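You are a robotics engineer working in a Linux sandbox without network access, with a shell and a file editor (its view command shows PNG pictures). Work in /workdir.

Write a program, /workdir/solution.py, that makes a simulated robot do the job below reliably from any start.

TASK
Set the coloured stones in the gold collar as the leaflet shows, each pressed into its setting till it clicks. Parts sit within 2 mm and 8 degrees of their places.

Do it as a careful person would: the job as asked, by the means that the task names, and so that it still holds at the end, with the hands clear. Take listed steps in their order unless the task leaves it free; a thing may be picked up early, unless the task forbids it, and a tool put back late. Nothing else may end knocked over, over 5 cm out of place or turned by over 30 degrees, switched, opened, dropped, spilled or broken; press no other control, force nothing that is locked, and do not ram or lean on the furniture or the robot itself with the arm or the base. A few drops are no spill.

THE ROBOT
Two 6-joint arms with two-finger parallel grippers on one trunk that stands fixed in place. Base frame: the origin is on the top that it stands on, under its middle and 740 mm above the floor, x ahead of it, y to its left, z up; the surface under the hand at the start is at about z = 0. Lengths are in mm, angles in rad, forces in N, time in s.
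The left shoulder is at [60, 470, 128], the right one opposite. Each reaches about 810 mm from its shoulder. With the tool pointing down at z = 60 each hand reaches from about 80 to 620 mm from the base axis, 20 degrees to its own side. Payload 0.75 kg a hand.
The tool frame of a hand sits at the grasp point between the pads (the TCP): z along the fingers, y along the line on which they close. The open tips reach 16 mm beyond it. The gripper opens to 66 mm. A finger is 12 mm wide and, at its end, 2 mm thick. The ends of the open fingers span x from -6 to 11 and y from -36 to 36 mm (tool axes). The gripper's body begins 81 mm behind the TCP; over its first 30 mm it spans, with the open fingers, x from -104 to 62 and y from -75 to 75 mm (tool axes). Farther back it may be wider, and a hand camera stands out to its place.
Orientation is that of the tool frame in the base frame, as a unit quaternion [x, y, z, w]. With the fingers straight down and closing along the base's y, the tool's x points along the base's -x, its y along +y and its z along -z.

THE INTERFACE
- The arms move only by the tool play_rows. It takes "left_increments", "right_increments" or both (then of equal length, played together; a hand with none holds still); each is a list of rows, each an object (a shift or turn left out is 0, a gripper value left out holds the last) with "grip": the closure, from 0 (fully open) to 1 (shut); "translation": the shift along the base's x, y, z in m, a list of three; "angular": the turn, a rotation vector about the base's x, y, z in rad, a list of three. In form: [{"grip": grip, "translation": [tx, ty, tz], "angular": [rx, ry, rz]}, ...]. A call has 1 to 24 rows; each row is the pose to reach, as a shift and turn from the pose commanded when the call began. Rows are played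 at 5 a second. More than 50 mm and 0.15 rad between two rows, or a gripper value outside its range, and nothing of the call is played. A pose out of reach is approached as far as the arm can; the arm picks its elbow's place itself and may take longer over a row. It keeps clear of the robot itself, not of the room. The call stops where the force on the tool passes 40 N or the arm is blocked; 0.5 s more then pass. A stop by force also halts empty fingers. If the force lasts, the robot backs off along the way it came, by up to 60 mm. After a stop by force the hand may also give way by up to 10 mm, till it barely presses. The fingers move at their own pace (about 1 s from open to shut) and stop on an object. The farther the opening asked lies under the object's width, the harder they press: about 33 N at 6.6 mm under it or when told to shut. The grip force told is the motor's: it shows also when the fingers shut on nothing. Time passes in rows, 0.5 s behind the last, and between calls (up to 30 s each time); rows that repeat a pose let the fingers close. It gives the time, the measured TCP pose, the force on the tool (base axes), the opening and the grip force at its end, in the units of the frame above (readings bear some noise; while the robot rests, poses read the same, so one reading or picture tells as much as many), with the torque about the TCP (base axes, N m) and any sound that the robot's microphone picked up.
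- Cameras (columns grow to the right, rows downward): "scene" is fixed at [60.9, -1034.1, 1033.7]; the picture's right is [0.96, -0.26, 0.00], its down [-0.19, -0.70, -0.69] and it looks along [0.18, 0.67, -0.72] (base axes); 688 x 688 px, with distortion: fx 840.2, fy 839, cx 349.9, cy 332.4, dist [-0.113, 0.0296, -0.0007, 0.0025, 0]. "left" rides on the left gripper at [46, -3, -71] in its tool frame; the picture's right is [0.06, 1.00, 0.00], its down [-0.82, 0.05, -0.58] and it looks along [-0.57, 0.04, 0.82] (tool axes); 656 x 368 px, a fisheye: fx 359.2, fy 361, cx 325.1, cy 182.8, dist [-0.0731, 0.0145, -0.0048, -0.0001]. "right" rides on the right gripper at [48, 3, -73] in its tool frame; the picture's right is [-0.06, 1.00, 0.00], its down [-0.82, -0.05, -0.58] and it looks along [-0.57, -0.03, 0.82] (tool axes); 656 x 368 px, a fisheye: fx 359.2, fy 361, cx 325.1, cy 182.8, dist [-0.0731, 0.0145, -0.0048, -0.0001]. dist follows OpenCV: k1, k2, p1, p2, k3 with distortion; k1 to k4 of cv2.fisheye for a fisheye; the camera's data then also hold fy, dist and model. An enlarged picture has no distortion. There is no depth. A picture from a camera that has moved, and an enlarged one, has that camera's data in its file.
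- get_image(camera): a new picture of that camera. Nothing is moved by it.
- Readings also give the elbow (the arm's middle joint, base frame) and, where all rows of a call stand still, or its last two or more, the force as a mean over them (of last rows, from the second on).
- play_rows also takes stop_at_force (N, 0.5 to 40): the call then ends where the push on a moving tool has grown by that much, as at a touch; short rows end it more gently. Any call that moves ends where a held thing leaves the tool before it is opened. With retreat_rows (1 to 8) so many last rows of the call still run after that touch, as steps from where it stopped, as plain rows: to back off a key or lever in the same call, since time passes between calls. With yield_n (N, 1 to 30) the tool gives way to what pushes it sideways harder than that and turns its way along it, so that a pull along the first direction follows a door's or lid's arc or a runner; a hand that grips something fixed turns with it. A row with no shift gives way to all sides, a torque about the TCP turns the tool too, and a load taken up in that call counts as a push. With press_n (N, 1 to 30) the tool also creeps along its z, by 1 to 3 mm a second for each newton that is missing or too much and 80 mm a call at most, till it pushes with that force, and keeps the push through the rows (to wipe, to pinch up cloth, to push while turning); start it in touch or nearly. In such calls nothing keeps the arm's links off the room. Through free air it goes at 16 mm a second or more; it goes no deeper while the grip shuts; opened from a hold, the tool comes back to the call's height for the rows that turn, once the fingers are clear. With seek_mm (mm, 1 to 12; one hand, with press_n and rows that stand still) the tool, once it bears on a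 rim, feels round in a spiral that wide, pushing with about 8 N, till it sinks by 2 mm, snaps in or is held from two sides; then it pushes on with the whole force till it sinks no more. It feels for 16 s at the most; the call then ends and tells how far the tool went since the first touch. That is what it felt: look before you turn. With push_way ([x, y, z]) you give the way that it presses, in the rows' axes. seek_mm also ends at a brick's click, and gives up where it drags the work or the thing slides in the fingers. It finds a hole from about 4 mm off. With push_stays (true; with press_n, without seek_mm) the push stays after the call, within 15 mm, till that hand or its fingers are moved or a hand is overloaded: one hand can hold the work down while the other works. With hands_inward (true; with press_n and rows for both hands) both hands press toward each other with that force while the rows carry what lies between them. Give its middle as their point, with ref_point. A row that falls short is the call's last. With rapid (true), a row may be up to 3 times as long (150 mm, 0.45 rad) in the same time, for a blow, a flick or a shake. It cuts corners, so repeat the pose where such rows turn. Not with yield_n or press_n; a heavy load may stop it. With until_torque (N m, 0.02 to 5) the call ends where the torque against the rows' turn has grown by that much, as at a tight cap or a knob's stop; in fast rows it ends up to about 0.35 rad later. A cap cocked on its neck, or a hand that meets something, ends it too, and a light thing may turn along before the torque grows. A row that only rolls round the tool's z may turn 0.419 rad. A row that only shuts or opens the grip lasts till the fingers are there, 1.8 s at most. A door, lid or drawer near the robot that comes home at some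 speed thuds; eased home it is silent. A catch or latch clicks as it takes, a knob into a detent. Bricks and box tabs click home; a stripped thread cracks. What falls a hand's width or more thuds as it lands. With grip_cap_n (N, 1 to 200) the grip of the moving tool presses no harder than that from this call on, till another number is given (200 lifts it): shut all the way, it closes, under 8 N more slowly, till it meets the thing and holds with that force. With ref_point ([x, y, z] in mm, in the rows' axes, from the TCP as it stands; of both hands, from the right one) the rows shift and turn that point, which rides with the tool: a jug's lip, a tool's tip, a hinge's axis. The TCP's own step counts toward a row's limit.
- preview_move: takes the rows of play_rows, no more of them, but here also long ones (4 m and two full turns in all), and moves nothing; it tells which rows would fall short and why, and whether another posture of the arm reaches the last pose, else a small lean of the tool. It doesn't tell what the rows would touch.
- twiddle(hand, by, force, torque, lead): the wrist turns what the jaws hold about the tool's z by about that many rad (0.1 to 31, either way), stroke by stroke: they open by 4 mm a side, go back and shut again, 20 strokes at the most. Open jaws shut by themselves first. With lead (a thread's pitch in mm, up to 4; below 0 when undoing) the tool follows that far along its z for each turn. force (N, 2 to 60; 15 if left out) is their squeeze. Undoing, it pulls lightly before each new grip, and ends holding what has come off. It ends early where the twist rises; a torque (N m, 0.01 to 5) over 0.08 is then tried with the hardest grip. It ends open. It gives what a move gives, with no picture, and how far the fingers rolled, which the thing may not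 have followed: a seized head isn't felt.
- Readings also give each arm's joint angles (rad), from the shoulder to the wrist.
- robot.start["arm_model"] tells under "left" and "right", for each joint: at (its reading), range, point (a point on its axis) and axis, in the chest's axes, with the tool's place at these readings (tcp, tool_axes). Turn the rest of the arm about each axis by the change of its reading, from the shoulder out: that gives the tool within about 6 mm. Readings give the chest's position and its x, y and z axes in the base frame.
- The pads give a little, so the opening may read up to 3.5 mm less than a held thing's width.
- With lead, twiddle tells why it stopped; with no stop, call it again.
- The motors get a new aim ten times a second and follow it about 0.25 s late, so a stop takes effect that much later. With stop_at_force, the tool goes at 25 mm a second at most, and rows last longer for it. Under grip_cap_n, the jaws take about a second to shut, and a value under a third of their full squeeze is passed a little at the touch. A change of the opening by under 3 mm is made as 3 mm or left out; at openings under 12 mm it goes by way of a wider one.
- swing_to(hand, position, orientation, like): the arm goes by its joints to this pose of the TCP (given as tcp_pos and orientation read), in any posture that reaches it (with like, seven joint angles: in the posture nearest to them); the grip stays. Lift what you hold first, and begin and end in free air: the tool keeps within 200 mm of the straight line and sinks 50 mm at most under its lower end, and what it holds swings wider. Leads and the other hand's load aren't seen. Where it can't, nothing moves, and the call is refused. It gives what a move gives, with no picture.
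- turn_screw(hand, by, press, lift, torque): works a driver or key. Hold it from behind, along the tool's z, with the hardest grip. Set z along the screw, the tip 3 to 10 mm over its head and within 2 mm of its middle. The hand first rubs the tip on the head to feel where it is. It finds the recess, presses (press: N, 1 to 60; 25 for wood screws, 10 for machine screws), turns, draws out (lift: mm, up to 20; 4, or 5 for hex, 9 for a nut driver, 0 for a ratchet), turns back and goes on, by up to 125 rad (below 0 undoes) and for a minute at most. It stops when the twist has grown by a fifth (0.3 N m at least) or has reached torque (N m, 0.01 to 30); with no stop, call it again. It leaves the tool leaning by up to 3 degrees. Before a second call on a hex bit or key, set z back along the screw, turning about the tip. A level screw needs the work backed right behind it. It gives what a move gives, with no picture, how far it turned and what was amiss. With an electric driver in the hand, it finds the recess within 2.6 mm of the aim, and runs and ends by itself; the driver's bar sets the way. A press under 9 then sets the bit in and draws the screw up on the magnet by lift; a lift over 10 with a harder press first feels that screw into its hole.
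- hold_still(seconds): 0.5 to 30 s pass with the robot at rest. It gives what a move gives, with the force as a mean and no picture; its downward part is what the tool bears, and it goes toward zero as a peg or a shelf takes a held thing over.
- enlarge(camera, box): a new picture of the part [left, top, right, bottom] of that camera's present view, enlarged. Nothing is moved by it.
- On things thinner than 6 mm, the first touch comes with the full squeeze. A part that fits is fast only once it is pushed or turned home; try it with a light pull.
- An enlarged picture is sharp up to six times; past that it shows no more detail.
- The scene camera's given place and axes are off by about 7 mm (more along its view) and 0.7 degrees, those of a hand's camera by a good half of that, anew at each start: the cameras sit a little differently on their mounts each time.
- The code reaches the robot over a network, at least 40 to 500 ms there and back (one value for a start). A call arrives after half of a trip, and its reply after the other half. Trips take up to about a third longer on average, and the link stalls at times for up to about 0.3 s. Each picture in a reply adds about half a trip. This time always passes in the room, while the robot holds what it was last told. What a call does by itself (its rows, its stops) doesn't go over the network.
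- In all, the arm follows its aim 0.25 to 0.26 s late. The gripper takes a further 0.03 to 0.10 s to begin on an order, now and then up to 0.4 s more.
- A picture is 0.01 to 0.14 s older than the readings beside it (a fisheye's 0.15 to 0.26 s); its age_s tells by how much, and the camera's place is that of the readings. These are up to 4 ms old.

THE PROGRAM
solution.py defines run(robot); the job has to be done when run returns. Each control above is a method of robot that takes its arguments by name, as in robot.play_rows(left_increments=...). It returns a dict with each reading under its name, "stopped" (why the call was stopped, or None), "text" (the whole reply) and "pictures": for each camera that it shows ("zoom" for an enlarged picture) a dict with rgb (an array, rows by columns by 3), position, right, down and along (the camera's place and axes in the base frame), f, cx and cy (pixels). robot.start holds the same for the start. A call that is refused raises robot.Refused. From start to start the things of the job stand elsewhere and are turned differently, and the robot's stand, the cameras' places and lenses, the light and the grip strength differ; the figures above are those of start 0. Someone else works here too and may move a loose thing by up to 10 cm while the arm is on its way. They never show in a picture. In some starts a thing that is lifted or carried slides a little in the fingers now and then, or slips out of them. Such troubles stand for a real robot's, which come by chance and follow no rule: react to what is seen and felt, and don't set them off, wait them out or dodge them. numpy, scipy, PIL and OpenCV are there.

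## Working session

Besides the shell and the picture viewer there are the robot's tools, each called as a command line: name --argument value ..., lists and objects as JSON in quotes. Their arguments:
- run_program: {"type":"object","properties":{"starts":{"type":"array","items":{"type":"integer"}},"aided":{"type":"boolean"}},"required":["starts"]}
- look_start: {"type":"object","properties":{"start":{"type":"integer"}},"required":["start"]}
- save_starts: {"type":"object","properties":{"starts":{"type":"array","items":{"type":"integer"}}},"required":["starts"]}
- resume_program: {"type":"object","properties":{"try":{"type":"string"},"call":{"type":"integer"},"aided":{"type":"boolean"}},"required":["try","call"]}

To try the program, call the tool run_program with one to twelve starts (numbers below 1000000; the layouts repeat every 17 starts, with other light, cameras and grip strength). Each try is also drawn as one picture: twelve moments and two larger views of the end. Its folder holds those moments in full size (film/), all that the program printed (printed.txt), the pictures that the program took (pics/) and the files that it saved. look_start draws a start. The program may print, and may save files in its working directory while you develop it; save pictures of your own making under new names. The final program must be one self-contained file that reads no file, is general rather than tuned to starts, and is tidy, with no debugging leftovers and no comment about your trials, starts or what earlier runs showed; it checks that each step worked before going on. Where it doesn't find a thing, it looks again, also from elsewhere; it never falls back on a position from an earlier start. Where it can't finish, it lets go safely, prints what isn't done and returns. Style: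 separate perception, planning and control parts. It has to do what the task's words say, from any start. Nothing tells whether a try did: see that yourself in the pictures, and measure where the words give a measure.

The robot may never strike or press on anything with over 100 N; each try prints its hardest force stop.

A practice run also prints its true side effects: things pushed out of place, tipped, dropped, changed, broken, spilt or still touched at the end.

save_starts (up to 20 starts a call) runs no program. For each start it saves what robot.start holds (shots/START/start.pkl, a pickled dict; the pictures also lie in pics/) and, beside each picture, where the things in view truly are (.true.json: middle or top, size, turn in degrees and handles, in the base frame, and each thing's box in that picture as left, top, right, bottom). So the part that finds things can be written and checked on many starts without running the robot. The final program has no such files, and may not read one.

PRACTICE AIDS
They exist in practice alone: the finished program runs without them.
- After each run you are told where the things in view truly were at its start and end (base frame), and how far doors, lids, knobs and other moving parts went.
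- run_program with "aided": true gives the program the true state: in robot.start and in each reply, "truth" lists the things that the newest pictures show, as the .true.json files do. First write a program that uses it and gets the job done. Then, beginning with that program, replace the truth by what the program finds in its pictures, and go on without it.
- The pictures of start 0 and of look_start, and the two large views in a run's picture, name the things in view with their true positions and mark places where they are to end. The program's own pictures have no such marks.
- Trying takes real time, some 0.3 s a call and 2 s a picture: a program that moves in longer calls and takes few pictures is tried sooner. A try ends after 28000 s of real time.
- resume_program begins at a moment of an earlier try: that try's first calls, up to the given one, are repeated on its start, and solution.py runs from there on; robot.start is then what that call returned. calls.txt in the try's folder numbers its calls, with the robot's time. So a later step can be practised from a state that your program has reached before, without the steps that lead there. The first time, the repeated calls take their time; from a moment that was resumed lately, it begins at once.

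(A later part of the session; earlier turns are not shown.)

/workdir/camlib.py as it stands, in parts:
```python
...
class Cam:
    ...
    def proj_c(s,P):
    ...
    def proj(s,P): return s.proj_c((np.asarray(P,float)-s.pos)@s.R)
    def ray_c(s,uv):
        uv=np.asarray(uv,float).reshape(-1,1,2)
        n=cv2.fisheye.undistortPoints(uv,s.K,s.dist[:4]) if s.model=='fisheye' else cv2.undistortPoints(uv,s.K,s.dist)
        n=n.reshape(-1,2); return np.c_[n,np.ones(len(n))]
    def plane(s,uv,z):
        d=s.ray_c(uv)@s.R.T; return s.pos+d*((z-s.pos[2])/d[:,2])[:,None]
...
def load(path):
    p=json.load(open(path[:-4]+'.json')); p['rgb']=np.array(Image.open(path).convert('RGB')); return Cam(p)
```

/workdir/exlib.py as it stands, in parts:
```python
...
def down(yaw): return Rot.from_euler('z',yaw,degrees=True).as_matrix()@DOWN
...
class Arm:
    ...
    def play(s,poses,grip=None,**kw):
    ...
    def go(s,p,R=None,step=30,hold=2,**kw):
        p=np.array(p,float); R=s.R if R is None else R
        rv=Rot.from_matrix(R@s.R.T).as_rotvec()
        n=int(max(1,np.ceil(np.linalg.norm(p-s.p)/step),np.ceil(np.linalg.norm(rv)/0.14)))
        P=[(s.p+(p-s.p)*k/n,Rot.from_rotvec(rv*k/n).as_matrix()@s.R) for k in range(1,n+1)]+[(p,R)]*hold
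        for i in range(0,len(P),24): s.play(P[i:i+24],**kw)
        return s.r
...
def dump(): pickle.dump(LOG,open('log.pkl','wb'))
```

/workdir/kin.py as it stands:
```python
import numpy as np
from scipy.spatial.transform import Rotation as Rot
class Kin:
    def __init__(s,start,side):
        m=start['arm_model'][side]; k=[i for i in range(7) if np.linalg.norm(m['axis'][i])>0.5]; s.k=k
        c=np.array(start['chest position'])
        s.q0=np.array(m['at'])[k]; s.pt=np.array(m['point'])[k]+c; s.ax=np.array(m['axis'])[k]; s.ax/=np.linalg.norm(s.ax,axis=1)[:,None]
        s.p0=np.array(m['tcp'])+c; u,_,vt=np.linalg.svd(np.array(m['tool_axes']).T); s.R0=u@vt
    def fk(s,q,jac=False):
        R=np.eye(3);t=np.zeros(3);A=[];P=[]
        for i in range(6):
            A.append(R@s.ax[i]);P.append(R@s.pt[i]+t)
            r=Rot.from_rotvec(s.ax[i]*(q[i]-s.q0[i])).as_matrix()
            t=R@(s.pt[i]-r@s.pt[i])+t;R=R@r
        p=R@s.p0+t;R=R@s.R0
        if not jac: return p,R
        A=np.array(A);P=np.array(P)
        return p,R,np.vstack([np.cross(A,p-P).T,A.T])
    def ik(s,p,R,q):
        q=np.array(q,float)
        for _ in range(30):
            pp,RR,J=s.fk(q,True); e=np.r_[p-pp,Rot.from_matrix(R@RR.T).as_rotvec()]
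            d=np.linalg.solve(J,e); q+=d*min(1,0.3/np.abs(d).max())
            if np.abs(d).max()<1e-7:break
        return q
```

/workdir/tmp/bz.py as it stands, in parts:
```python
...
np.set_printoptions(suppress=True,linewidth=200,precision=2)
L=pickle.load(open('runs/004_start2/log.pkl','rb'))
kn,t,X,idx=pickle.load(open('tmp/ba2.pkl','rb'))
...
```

View /workdir/tmp/a.png

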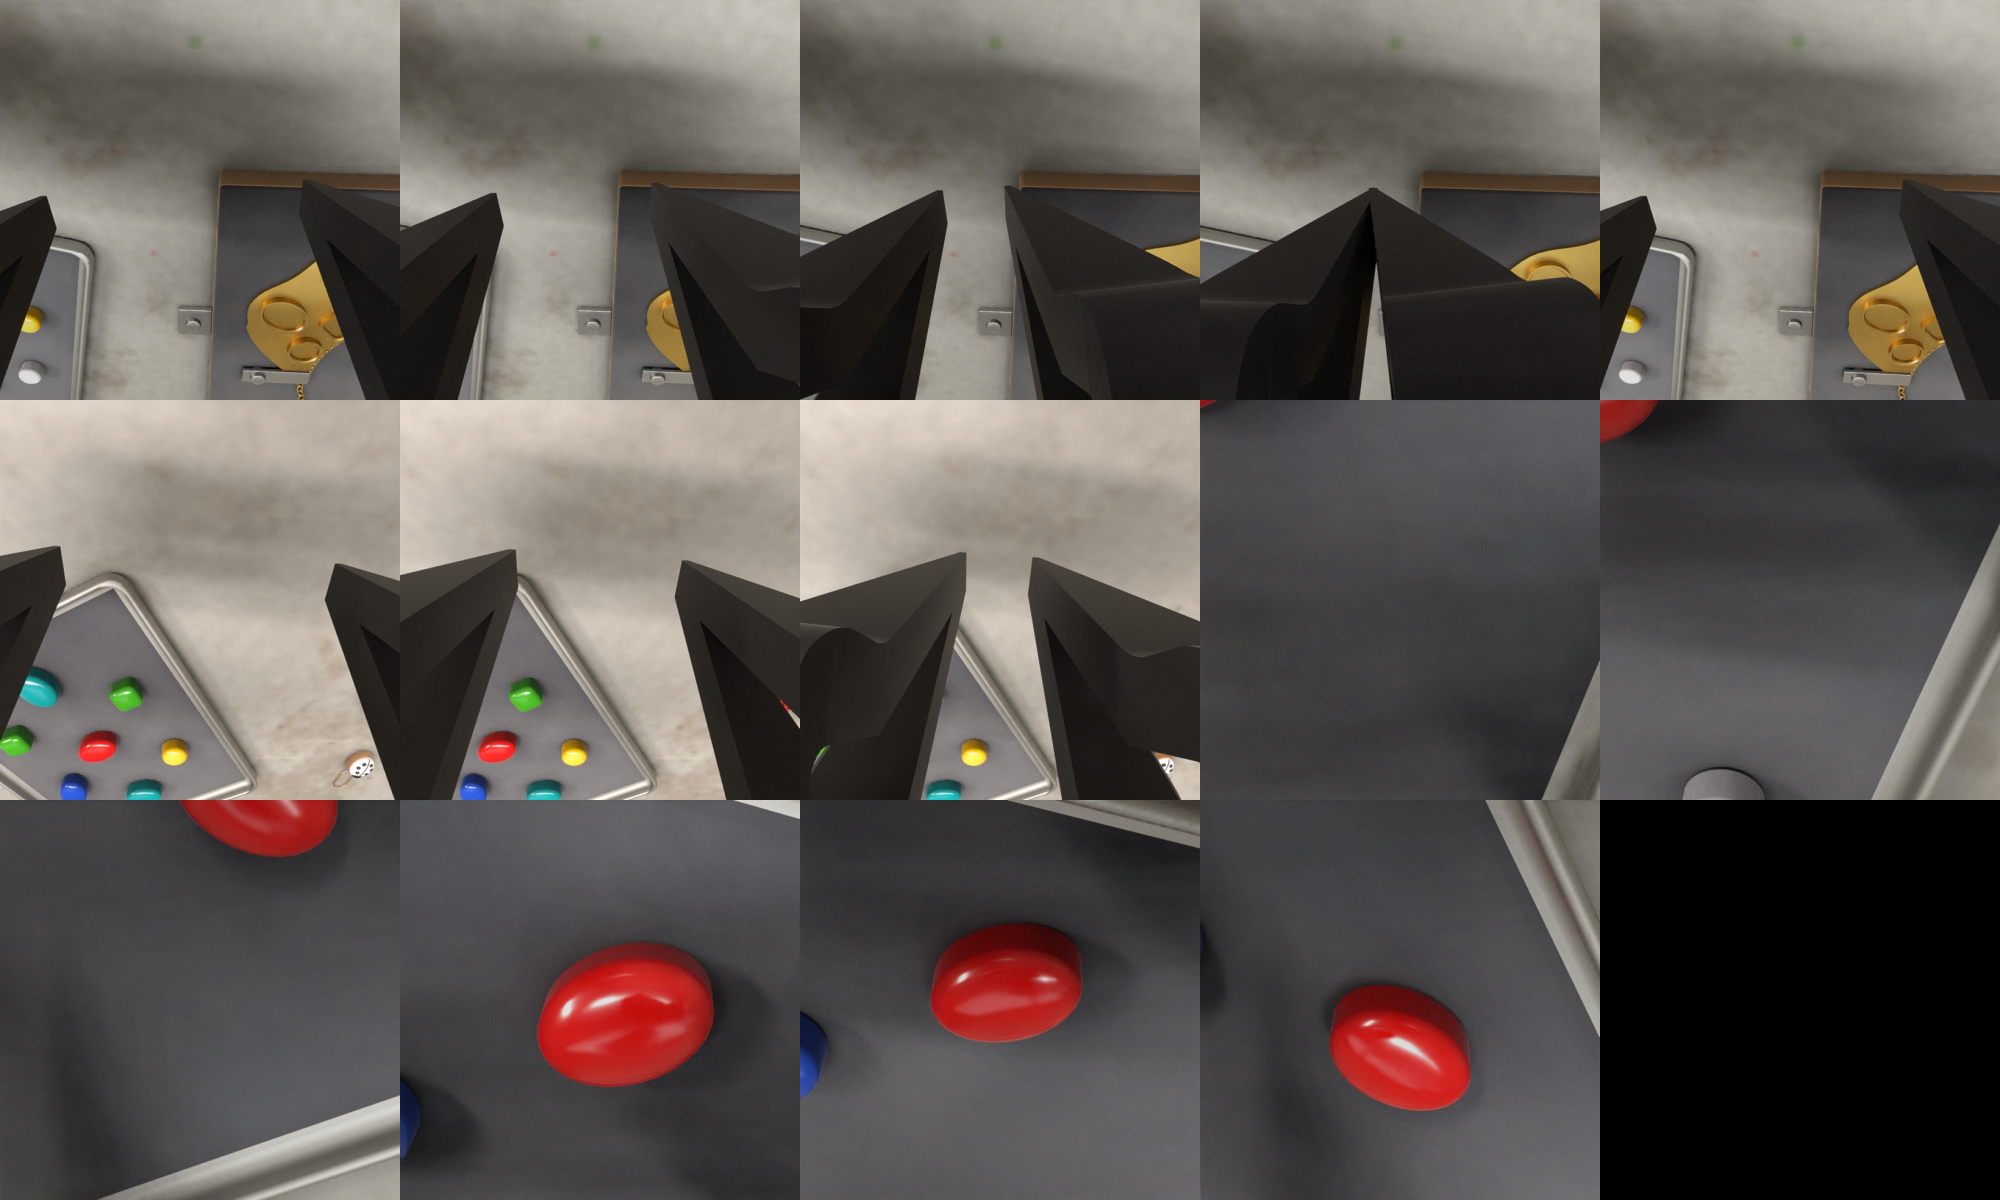

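```bash
cd /workdir; python3 - <<'EOF'
from camlib import *
from scipy.spatial.transform import Rotation as Rot
np.set_printoptions(suppress=True,linewidth=200,precision=2)
L=[l for l in pickle.load(open('runs/005_start2/log.pkl','rb')) if l['tag']=='fing']
crops=[]
for l in L[5:8]:
    c=Cam(l['pic']); s=l['side']; Rt=Rot.from_quat(l['read'][s+'_orientation']).as_matrix(); pt=np.array(l['read'][s+'_tcp_pos'])
    Rc=Rt.T@c.R; pc=Rt.T@(c.pos-pt); o=l['read'][s+'_opening']
    print(s,o,pc,c.K[0,0])
    g=cv2.GaussianBlur(c.rgb.astype(np.float32).max(2),(0,0),.7); g=cv2.resize(g,None,fx=4,fy=4,interpolation=cv2.INTER_CUBIC)
    m=(g<105).astype(np.uint8); m[1500:]=0
    for ct in sorted(cv2.findContours(m,cv2.RETR_EXTERNAL,cv2.CHAIN_APPROX_NONE)[0],key=cv2.contourArea)[-2:]:
        P=(cv2.approxPolyDP(ct,5,True)[:,0]+.5)/4-.5; P=P[P[:,1]<335]
        d=c.ray_c(P)@Rc.T; sg=np.sign(d[:,1].mean()); 
        Q=pc+d*((sg*o/2-pc[1])/d[:,1])[:,None]
        for a,b,q in zip(P,d,Q): print('   ',a,b[:2]/b[2],q)
    crops.append(c.rgb[200:400])
Image.fromarray(np.vstack(crops)).resize((1312,1200),Image.LANCZOS).save('tmp/a.png')
EOF
```

```text
left 65.9 [ 48.76  -2.56 -72.67] 640.9
    [549.38 268.12] [-0.39  0.4 ] [14.1  32.95 15.13]
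    [532.38 326.62] [-0.5  0.4] [ 4.47 32.95 15.32]
    [655.38 296.62] [-0.43  0.6 ] [ 22.96  32.95 -13.28]
    [559.62 268.38] [-0.39  0.42] [15.55 32.95 11.58]
    [187.88 312.62] [-0.51 -0.2 ] [-30.52 -32.95  82.04]
    [183.88 309.62] [-0.51 -0.2 ] [-27.17 -32.95  77.06]
    [102.88 318.12] [-0.53 -0.34] [  1.78 -32.95  15.65]
    [107.62 303.12] [-0.5  -0.33] [  2.77 -32.95  18.82]
    [ 97.88 240.12] [-0.39 -0.33] [ 13.07 -32.95  18.47]
    [ 86.62 239.38] [-0.39 -0.35] [ 14.9  -32.95  13.83]
    [ -0.38 255.88] [-0.43 -0.5 ] [ 22.59 -32.95 -11.54]
    [151.62 332.38] [-0.55 -0.26] [-15.53 -32.95  43.2 ]
    [155.12 333.88] [-0.56 -0.26] [-17.32 -32.95  45.86]
    [156.88 330.12] [-0.55 -0.25] [-17.37 -32.95  47.6 ]
    [172.62 329.88] [-0.55 -0.23] [-25.19 -32.95  62.36]
    [178.38 331.88] [-0.55 -0.22] [-29.03 -32.95  68.51]
    [182.12 329.38] [-0.55 -0.21] [-30.82 -32.95  73.17]
    [190.38 333.88] [-0.55 -0.19] [-37.79 -32.95  83.63]
left 40.0 [ 48.86  -2.46 -72.67] 640.9
    [462.12 263.12] [-0.4   0.26] [14.49 20.   14.29]
    [450.12 323.12] [-0.51  0.26] [ 4.85 20.   14.38]
    [655.38 325.12] [-0.49  0.62] [ 31.09  20.   -36.26]
    [472.88 263.12] [-0.39  0.28] [16.78 20.    8.73]
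    [236.38 324.38] [-0.53 -0.11] [-32.75 -20.    81.22]
    [218.12 296.38] [-0.48 -0.14] [ -9.43 -20.    49.06]
    [212.62 291.38] [-0.47 -0.15] [ -5.02 -20.    41.92]
    [192.12 282.88] [-0.46 -0.19] [  5.97 -20.    21.23]
    [188.62 245.38] [-0.39 -0.19] [ 12.49 -20.    20.2 ]
    [174.88 245.38] [-0.39 -0.21] [ 16.2  -20.    10.44]
    [ -0.38 287.38] [-0.48 -0.51] [ 32.22 -20.   -38.3 ]
    [188.38 328.88] [-0.54 -0.2 ] [  0.68 -20.    15.88]
    [189.62 332.38] [-0.55 -0.2 ] [ -0.37 -20.    16.68]
    [190.12 319.12] [-0.52 -0.19] [  1.39 -20.    17.77]
    [194.38 294.62] [-0.48 -0.18] [  3.33 -20.    22.58]
    [196.12 297.62] [-0.48 -0.18] [  2.14 -20.    23.98]
    [198.12 296.38] [-0.48 -0.18] [  1.47 -20.    25.89]
    [199.88 297.88] [-0.48 -0.18] [  0.44 -20.    27.48]
    [199.88 300.62] [-0.49 -0.18] [ -0.01 -20.    27.34]
    [207.12 304.38] [-0.49 -0.16] [ -4.29 -20.    34.71]
    [212.12 310.38] [-0.51 -0.16] [ -8.29 -20.    40.33]
    [214.12 317.62] [-0.52 -0.15] [-10.98 -20.    42.52]
    [218.62 319.12] [-0.52 -0.14] [-14.46 -20.    48.65]
    [225.38 329.38] [-0.54 -0.13] [-22.32 -20.    58.83]
left 15.9 [ 48.85  -2.4  -72.76] 640.9
    [381.12 258.12] [-0.39  0.13] [16.56  7.95  9.09]
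    [373.88 320.12] [-0.51  0.13] [7.47 7.95 8.73]
    [389.62 257.88] [-0.39  0.14] [19.84  7.95  1.01]
    [271.88 250.38] [-0.39 -0.05] [ 7.2  -7.95 33.44]
    [261.38 249.38] [-0.39 -0.07] [17.49 -7.95  7.33]
    [ -0.38 330.38] [-0.57 -0.53] [ 42.87  -7.95 -62.21]
    [271.12 312.12] [-0.5  -0.05] [-5.35 -7.95 34.95]
```

View /workdir/tmp/a.png

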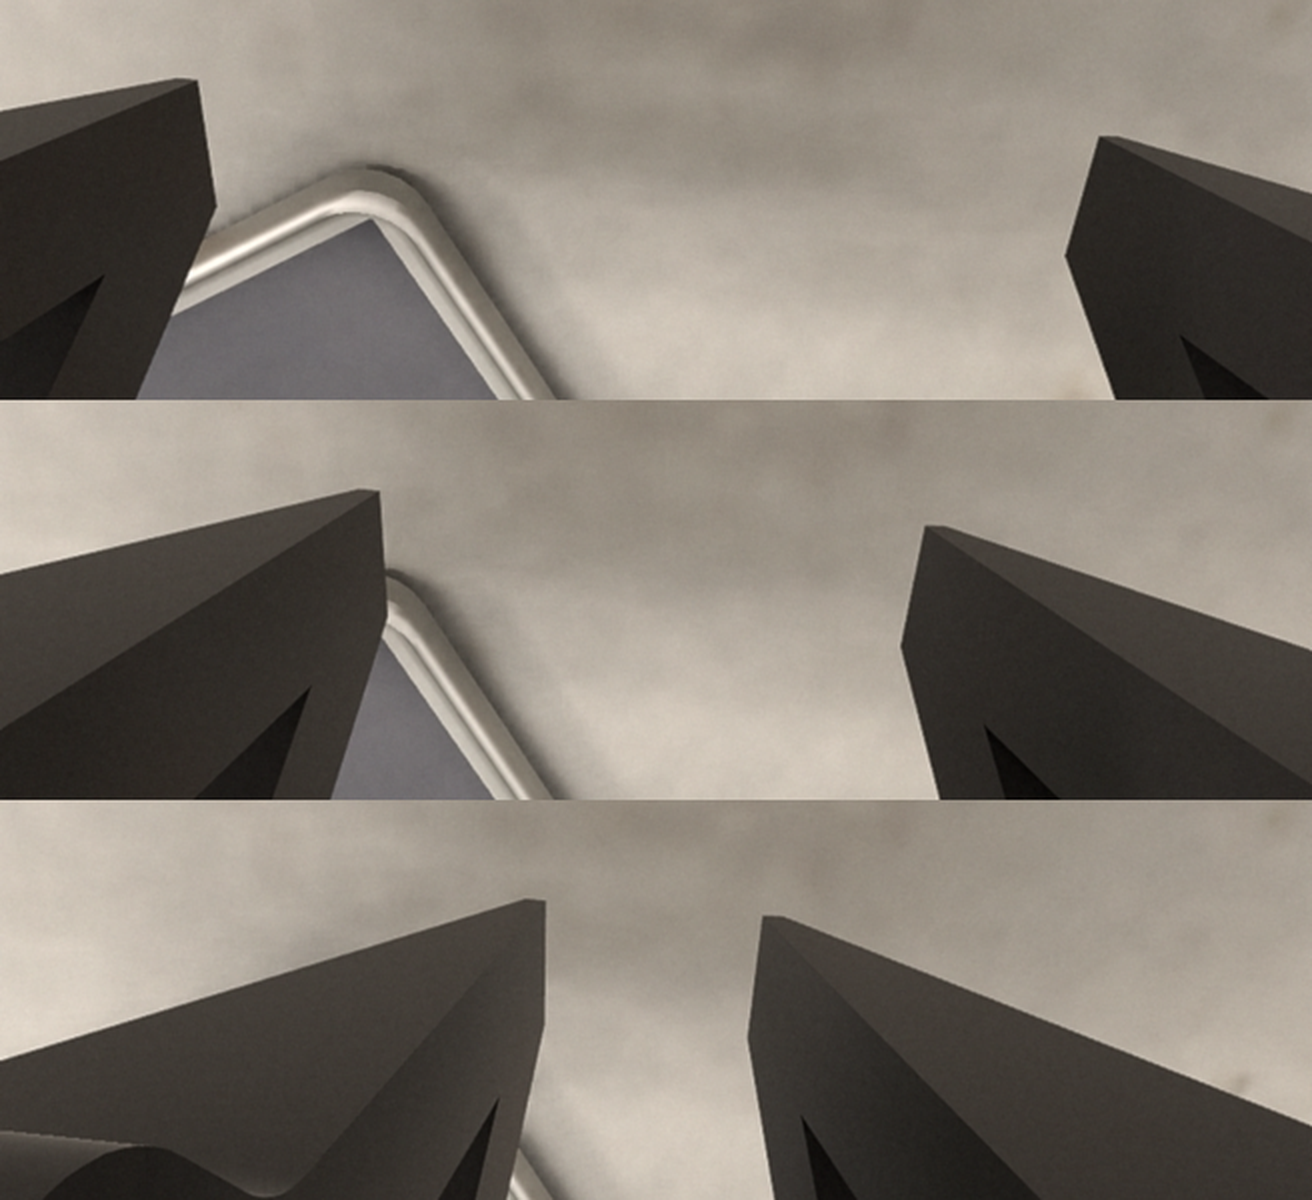

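```bash
cd /workdir; cat > ex3.py <<'EOF'
def run(robot):
    a=Arm(robot,'right'); K=Kin(robot.start,'right'); D=[]
    a.go([280,-300,200],down(0)); a.go([245,-70,120],down(0)); a.go([245,-70,80],down(0))
    q0=K.ik(a.p,a.R,np.array(a.r['right_joint angles'])[K.k])
    def rec(tag,qc): D.append((tag,qc.copy(),{k:v for k,v in a.r.items() if k not in('pictures','truth','text')}))
    def cmd(qc,tag,n=2):
        a.play([K.fk(qc)]*n); rec(tag,qc)
    for k in range(3):
        a.r=robot.hold_still(seconds=4); rec('hold',q0)
    for j,step in ((0,3),(1,6),(2,5),(3,6),(4,4),(5,6)):
        for s in [1,2,3,4,5,'h',4,3,2,1,0,-1,-2,-3,-4,-5,'h',-4,-3,-2,-1,0,1,2,0]:
            if s=='h':
                a.r=robot.hold_still(seconds=3); rec(f'{j}h',qc); continue
            qc=q0.copy(); qc[j]+=s*step*1e-3; cmd(qc,str(j))
    pickle.dump(D,open('D.pkl','wb'))
EOF
cat exlib.py kin.py ex3.py > solution.py
```

```text
(no output)
```

run_program --starts '[2]'

```text
start 2: the program ran to its end; ended at 236 s after 156 calls; force stops 0; side effects: none; picture: runs/006_start2/film.png
truly, at the start (base frame, mm): white round stone middle [338.0, -325.0, 10.0], turned -94.0 degrees; green square stone middle [259.0, 216.0, 10.0], turned 121.0 degrees; yellow round stone middle [309.0, 246.0, 10.0], turned 58.0 degrees; red square stone middle [357.0, -369.0, 10.0], turned -60.0 degrees; yellow round stone middle [282.0, -312.0, 10.0], turned -24.0 degrees; green square stone middle [299.0, 149.0, 10.0], turned 116.0 degrees; white round stone middle [321.0, -401.0, 10.0], turned 59.0 degrees; blue oval stone middle [348.0, 178.0, 10.0], turned 93.0 degrees; teal oval stone middle [353.0, 226.0, 10.0], turned 11.0 degrees; red oval stone middle [304.0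, 197.0, 10.0], turned 29.0 degrees; red oval stone middle [246.0, -344.0, 10.0], turned 19.0 degrees; teal oval stone middle [255.0, 168.0, 10.0], turned -48.0 degrees; blue oval stone middle [265.0, -388.0, 10.0], turned -3.0 degrees; white ladybird earring middle [409.0, 447.0, 5.0], turned -48.0 degrees; red ladybird earring middle [344.0, 446.0, 5.0], turned -132.0 degrees; green ladybird earring middle [412.0, 373.0, 5.0], turned -109.0 degrees
truly, at the end (base frame, mm): white round stone middle [338.0, -325.0, 10.0], turned -94.0 degrees; green square stone middle [259.0, 216.0, 10.0], turned 121.0 degrees; yellow round stone middle [309.0, 246.0, 10.0], turned 58.0 degrees; red square stone middle [357.0, -369.0, 10.0], turned -60.0 degrees; yellow round stone middle [282.0, -312.0, 10.0], turned -24.0 degrees; green square stone middle [299.0, 149.0, 10.0], turned 116.0 degrees; white round stone middle [321.0, -401.0, 10.0], turned 59.0 degrees; blue oval stone middle [348.0, 178.0, 10.0], turned 93.0 degrees; teal oval stone middle [353.0, 226.0, 10.0], turned 11.0 degrees; red oval stone middle [304.0, 197.0, 10.0], turned 29.0 degrees; red oval stone middle [246.0, -344.0, 10.0], turned 19.0 degrees; teal oval stone middle [255.0, 168.0, 10.0], turned -48.0 degrees; blue oval stone middle [265.0, -388.0, 10.0], turned -3.0 degrees; white ladybird earring middle [409.0, 447.0, 5.0], turned -48.0 degrees; red ladybird earring middle [344.0, 446.0, 5.0], turned -132.0 degrees; green ladybird earring middle [412.0, 373.0, 5.0], turned -109.0 degrees
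```

```bash
cd /workdir; cat > tmp/an.py <<'EOF'
import sys; sys.path.insert(0,'/workdir')
from kin import *
import pickle
np.set_printoptions(suppress=True,linewidth=250,precision=1)
st=pickle.load(open('shots/2/start.pkl','rb'));K=Kin(st,'right')
D=pickle.load(open('runs/006_start2/D.pkl','rb'))
def est(r):
    q=np.array(r['right_joint angles'])[K.k]; p,R,J=K.fk(q,True)
    e=np.r_[(r['right_tcp_pos']-p)/.12,Rot.from_matrix(Rot.from_quat(r['right_orientation']).as_matrix()@R.T).as_rotvec()/.001,np.zeros(6)]
    A=np.vstack([J[:3]/.12,J[3:]/.001,np.eye(6)/.0006]); return q+np.linalg.lstsq(A,e,rcond=None)[0]
q0=D[0][1]
for t,qc,r in D[:3]: print(t,(est(r)-q0)*1e3,r['right_tcp_pos'])
for j in range(6):
    S=[d for d in D if d[0][0]==str(j)]
    print(j,'cmd',' '.join(f'{(d[1]-q0)[j]*1e3:5.0f}' for d in S))
    print(j,'q  ',' '.join(f'{(est(d[2])-q0)[j]*1e3:5.1f}' for d in S))
    print('  others first/last',(est(S[0][2])-q0)*1e3,(est(S[-1][2])-q0)*1e3)
EOF
python3 tmp/an.py
```

```text
hold [ 2.9 -4.7  3.4 -9.4  4.6  8.8] [244.7, -71.8, 81.1]
hold [ 3.9 -3.1  4.9 -9.5  4.2  9.1] [244.1, -72.0, 80.0]
hold [ 4.2 -2.1  5.5 -9.9  3.7  8.7] [244.1, -72.0, 79.3]
0 cmd     3     6     9    12    15    15    12     9     6     3     0    -3    -6    -9   -12   -15   -15   -12    -9    -6    -3     0     3     6     0
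0 q     4.0   9.9  12.3  14.6  19.5  20.3  20.3  20.2  16.3  14.0  11.4   8.6   5.5   2.9   0.1  -4.5  -5.0  -5.0  -5.0  -1.1   0.4   4.3   6.1  10.6  10.5
  others first/last [ 4.  -2.   6.2 -9.6  2.3  9.1] [ 10.5   2.9   8.6 -11.1  -0.5   8.9]
1 cmd     6    12    18    24    30    30    24    18    12     6     0    -6   -12   -18   -24   -30   -30   -24   -18   -12    -6     0     6    12     0
1 q     3.5   3.6  11.3  12.8  18.8  19.6  20.9  21.0  21.4  21.0  20.7  20.3  19.6  18.6  13.6   2.8   0.6  -0.6  -0.9  -0.9  -0.8  -1.0  -0.7   4.6   4.6
  others first/last [ 10.2   3.5   8.3 -12.7   4.3  16.2] [  7.6   4.6   5.2 -12.5   3.   14. ]
2 cmd     5    10    15    20    25    25    20    15    10     5     0    -5   -10   -15   -20   -25   -25   -20   -15   -10    -5     0     5    10     0
2 q     5.3  11.3  12.0  23.6  28.4  30.5  30.5  29.0  18.4  13.1  12.7   3.4  -1.7  -8.9  -9.5 -18.5 -20.9 -19.0 -15.8  -9.0  -6.1  -1.0   1.4  10.9   8.2
  others first/last [  8.4   5.    5.3 -10.4   6.5  14. ] [  8.    8.1   8.2 -14.6   4.5  17.8]
3 cmd     6    12    18    24    30    30    24    18    12     6     0    -6   -12   -18   -24   -30   -30   -24   -18   -12    -6     0     6    12     0
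3 q    -7.6  -0.6  -0.6   6.0  12.0  11.8  11.8   1.9   1.9  -8.0  -8.0 -18.2 -17.9 -29.0 -29.1 -39.0 -39.1 -39.1 -31.8 -24.9 -18.1 -18.1 -13.0  -5.9 -17.0
  others first/last [ 7.8  8.1  7.6 -7.6  4.5 16.1] [  9.2   7.8   5.8 -17.    4.2  19.1]
4 cmd     4     8    12    16    20    20    16    12     8     4     0    -4    -8   -12   -16   -20   -20   -16   -12    -8    -4     0     4     8     0
4 q     3.0  12.1  11.7  21.3  21.6  22.8  23.0  21.3  20.5  13.3   8.0   7.9   0.9   0.9  -6.0  -7.8  -9.2  -9.2  -9.0  -7.8   2.7   2.2   2.5   9.5   6.6
  others first/last [  9.    7.6   6.3 -16.7   3.   19.6] [  7.7   7.5   4.7 -14.5   6.6  15.7]
5 cmd     6    12    18    24    30    30    24    18    12     6     0    -6   -12   -18   -24   -30   -30   -24   -18   -12    -6     0     6    12     0
5 q    15.7  22.5  33.2  33.2  38.8  38.8  38.7  33.2  33.2  26.0  15.9  10.8   4.1  -1.9  -8.2 -14.0 -14.0 -14.0  -7.2  -2.0   4.5   9.2  16.0  22.8  16.5
  others first/last [  7.7   7.6   4.8 -14.5   6.5  15.7] [  7.1   8.9   2.7 -13.1   4.   16.5]
```

```bash
mkdir -p /workdir/src; cd /workdir; cat > src/a_geometry.py <<'EOF'
# ---------------------------------------------------------------------------
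# Geometry (mm, rad; poses are 4 x 4 matrices)
# ---------------------------------------------------------------------------

DOWN = np.diag([-1.0, 1.0, -1.0])


def rotation(vector):
    return cv2.Rodrigues(np.asarray(vector, float).reshape(3))[0]


def rotation_vector(matrix):
    return Rotation.from_matrix(matrix).as_rotvec()


def orthonormal(matrix):
    u, _, vt = np.linalg.svd(np.asarray(matrix, float))
    return u @ vt


def pose(position=(0, 0, 0), axes=None):
    result = np.eye(4)
    result[:3, 3] = position
    if axes is not None:
        result[:3, :3] = axes
    return result


def level_pose(position, yaw):
    return pose(position, rotation([0, 0, yaw]))


def down_pose(position, yaw):
    """Fingers straight down; at yaw 0 the hand's camera looks along the base's x."""
    return pose(position, rotation([0, 0, yaw]) @ DOWN)


def step_pose(step):
    return pose(step[:3], rotation(step[3:]))


def raised(frame, height):
    return pose([0, 0, height]) @ frame


def inverse(frame):
    return pose(-frame[:3, :3].T @ frame[:3, 3], frame[:3, :3].T)


def transform(frame, points):
    return np.asarray(points, float) @ frame[:3, :3].T + frame[:3, 3]


def difference(goal, frame):
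    """Shift and turn, in base axes, that take frame to goal."""
    return np.r_[goal[:3, 3] - frame[:3, 3], rotation_vector(goal[:3, :3] @ frame[:3, :3].T)]


def shifted(frame, step):
    return pose(frame[:3, 3] + step[:3], rotation(step[3:]) @ frame[:3, :3])


def yaw_of(frame):
    return np.arctan2(-frame[0, 1], frame[1, 1])


def tilt_of(frame):
    return np.arccos(np.clip(frame[2, 2], -1, 1))


def wrap(angle, period=2 * np.pi):
    return (angle + period / 2) % period - period / 2


def unit(vectors):
    return vectors / (np.linalg.norm(vectors, axis=-1, keepdims=True) + 1e-12)


def heading(angle):
    return np.array([np.cos(angle), np.sin(angle)])


def distance(a, b):
    """Distance between two points, seen from above."""
    return float(np.hypot(a[0] - b[0], a[1] - b[1]))
EOF
cat > src/0_head.py <<'EOF'
"""Set the coloured stones in the gold collar, in the leaflet's order."""

from dataclasses import dataclass, field

import cv2
import numpy as np
from scipy.ndimage import map_coordinates
from scipy.optimize import least_squares
from scipy.spatial.transform import Rotation
EOF
cat > tmp/core.py <<'EOF'
exec(open('/workdir/src/0_head.py').read()); exec(open('/workdir/src/a_geometry.py').read())
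import sys,pickle; sys.path.insert(0,'/workdir')
from camlib import Cam,Image
np.set_printoptions(suppress=True,linewidth=200,precision=2)
def edges(img,uv,n,w):
    s=np.arange(-w,w+.1,.5); pts=uv[:,None]+n[:,None]*s[None,:,None]
    pr=map_coordinates(img,[pts[...,1],pts[...,0]],order=1,mode='nearest'); g=-np.gradient(pr,axis=1)*2
    k=np.clip(g.argmax(1),1,len(s)-2); i=np.arange(len(uv)); a,b,c=g[i,k-1],g[i,k],g[i,k+1]
    off=s[k]+.25*(a-c)/np.minimum(a-2*b+c,-1e-6)
    return uv+n*off[:,None],b*((abs(off)<w-.6)&(uv.min(1)>3)&(uv.max(1)<652))
EOF
cat > tmp/fing.py <<'EOF'
exec(open('/workdir/tmp/core.py').read())
L=[l for l in pickle.load(open('runs/005_start2/log.pkl','rb')) if l['tag']=='fing']
L4=pickle.load(open('runs/004_start2/log.pkl','rb'))
for name,S in (('left',L[5:8]),('right',L[0:3]+[L4[1]])):
  V=[]
  for l in S:
    c=Cam(l['pic']); s=l['side']; Rt=Rotation.from_quat(l['read'][s+'_orientation']).as_matrix(); pt=np.array(l['read'][s+'_tcp_pos'])
    V.append((c,Rt.T@c.R,l['read'][s+'_opening'],-cv2.GaussianBlur(c.rgb.astype(np.float32).max(2),(0,0),.7))); pc=Rt.T@(c.pos-pt)
  def model(v,o):
    xb,y0,z,Lx,th,ux,uy,fx,g0=v[:9]; out=[];tan=[]
    for sg in(-1,1):
        B=np.array([xb,y0+sg*(o+g0)/2,z]);C=B-[Lx,0,0];A=B+[0,sg*th,0]
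        for a,b,n in ((A+[ux*25,sg*uy*25,-25],A,25),(A,B,3),(B,C,14),(C,C+[-fx*25,0,-25],25)):
            t=np.linspace(.1,.9,n)[:,None] if n>3 else np.array([[.4],[.5],[.6]]); out.append(a+(b-a)*t); tan.append(np.tile((b-a)*sg,(n,1)))
    return np.vstack(out),unit(np.vstack(tan))
  def pr(v,c,R,P): return c.proj_c((P-pc)@rotation([0,0,v[9]])@R)
  v=np.array([13.5,.7,17,10,1.6,.2,.4,.2,0,0]) if name=='left' else np.array([11.5,0,17,10,1.6,.2,.4,.2,0,0])
  for w in (25,15,8,4,3,3):
    obs=[]
    for c,R,o,f in V:
        P,T=model(v,o); u=pr(v,c,R,P); d=unit(pr(v,c,R,P+T*.1)-u); n=np.c_[-d[:,1],d[:,0]]; e,b=edges(f,u,n,w); obs.append((e,n,b>5))
    s=least_squares(lambda v:np.concatenate([((pr(v,c,R,model(v,o)[0])-e)*n).sum(1)[ok] for (c,R,o,f),(e,n,ok) in zip(V,obs)]+[[(v[5]-.2)*.5]]),v,loss='cauchy',f_scale=w/10); v=s.x
  print(name,pc,np.round(v,3).tolist(),np.median(abs(s.fun)),len(s.fun))
EOF
python3 tmp/fing.py
cat > tmp/stone.py <<'EOF'
exec(open('/workdir/tmp/core.py').read())
L=[l for l in pickle.load(open('runs/005_start2/log.pkl','rb')) if l['tag'] in('close:red oval stone','close:red square stone')]
ph=np.radians(np.arange(0,360,3))
def body(a,b,n,hw,ch):
    r=(abs(np.cos(ph)/a)**n+abs(np.sin(ph)/b)**n)**(-1/n); o=np.c_[r*np.cos(ph),r*np.sin(ph)]
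    rings=[(1-ch/b,0),(1,abs(ch)),(1,hw/3),(1,2*hw/3)]+[(np.cos(t),hw+(12-hw)*np.sin(t)) for t in np.radians([0,8,16,25,35,50])]
    return np.vstack([np.c_[o*s,0*ph+z] for s,z in rings])
E=rotation(np.radians([-2.6,-1.7,4.1]))
for grp,shape,yaw in ((L[3:],(12.5,9,2),19+90),(L[:3],(8,8,4.5),-60)):
  V=[];X=[]
  for l in grp:
    c=Cam(l['pic']); c.R=E@c.R; f=c.rgb.astype(np.float32); f=cv2.GaussianBlur(f[...,0]-(f[...,1]+f[...,2])/2,(0,0),1); m=f>35
    n_,lab,st,ce=cv2.connectedComponentsWithStats(m.astype(np.uint8)); k=1+st[1:,4].argmax(); p=c.plane(ce[k],10)[0]
    V.append((c,f)); X+= [p[0],p[1],4,np.radians(yaw)]
  v=np.r_[8.5,.2,shape[2],shape[0],0,X]
  def pts(v,i): return transform(level_pose(v[5+4*i:][:3],v[8+4*i]),body(v[3],shape[1],v[2],v[0],v[1]))
  for w in (25,15,8,5,4,4,4):
    obs=[]
    for i,(c,f) in enumerate(V):
        u=c.proj(pts(v,i)); a=np.radians(np.arange(0,360,3)); n=np.c_[np.cos(a),np.sin(a)]; k=(u@n.T).argmax(0); e,b=edges(f,u[k],n,w); obs.append((k,e,n,b>3))
    s=least_squares(lambda v:np.concatenate([((V[i][0].proj(pts(v,i)[k])-e)*n).sum(1)[ok] for i,(k,e,n,ok) in enumerate(obs)]+[v[4:5]]),v,loss='cauchy',f_scale=w/8,x_scale='jac'); v=s.x
  print(v[:5],v[5:].reshape(-1,4),np.median(abs(s.fun)),len(s.fun),c.K[0,0])
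EOF
python3 tmp/stone.py
```

```text
left [ 48.85  -2.4  -72.76] [13.624, 1.017, 17.196, 10.106, 1.449, 0.203, 0.416, 0.173, 0.243, -0.005] 0.24007010470866033 329
right [ 48.59   3.02 -73.26] [7.413, -7.0, 16.794, 9.531, 1.334, 0.199, 0.583, 0.161, 1.831, 0.065] 0.27847591037414227 231
[ 7.23  0.07  1.98 12.59  0.  ] [[ 251.73 -342.38    3.68    1.9 ]
 [ 249.84 -341.65    5.7     1.9 ]
 [ 251.91 -335.95    3.64    1.89]] 0.2591359866050327 361 1611.8
[7.31 0.01 4.66 8.08 0.  ] [[ 367.71 -369.36    1.     -1.05]
 [ 368.17 -369.25    4.25   -1.06]
 [ 336.69 -359.14  -18.65   -0.97]] 0.4107613013198096 319 1599.5/workdir/tmp/stone.py:5: RuntimeWarning: divide by zero encountered in power
  r=(abs(np.cos(ph)/a)**n+abs(np.sin(ph)/b)**n)**(-1/n); o=np.c_[r*np.cos(ph),r*np.sin(ph)]
/workdir/tmp/stone.py:5: RuntimeWarning: invalid value encountered in multiply
  r=(abs(np.cos(ph)/a)**n+abs(np.sin(ph)/b)**n)**(-1/n); o=np.c_[r*np.cos(ph),r*np.sin(ph)]
<string>:51: RuntimeWarning: invalid value encountered in matmul
```

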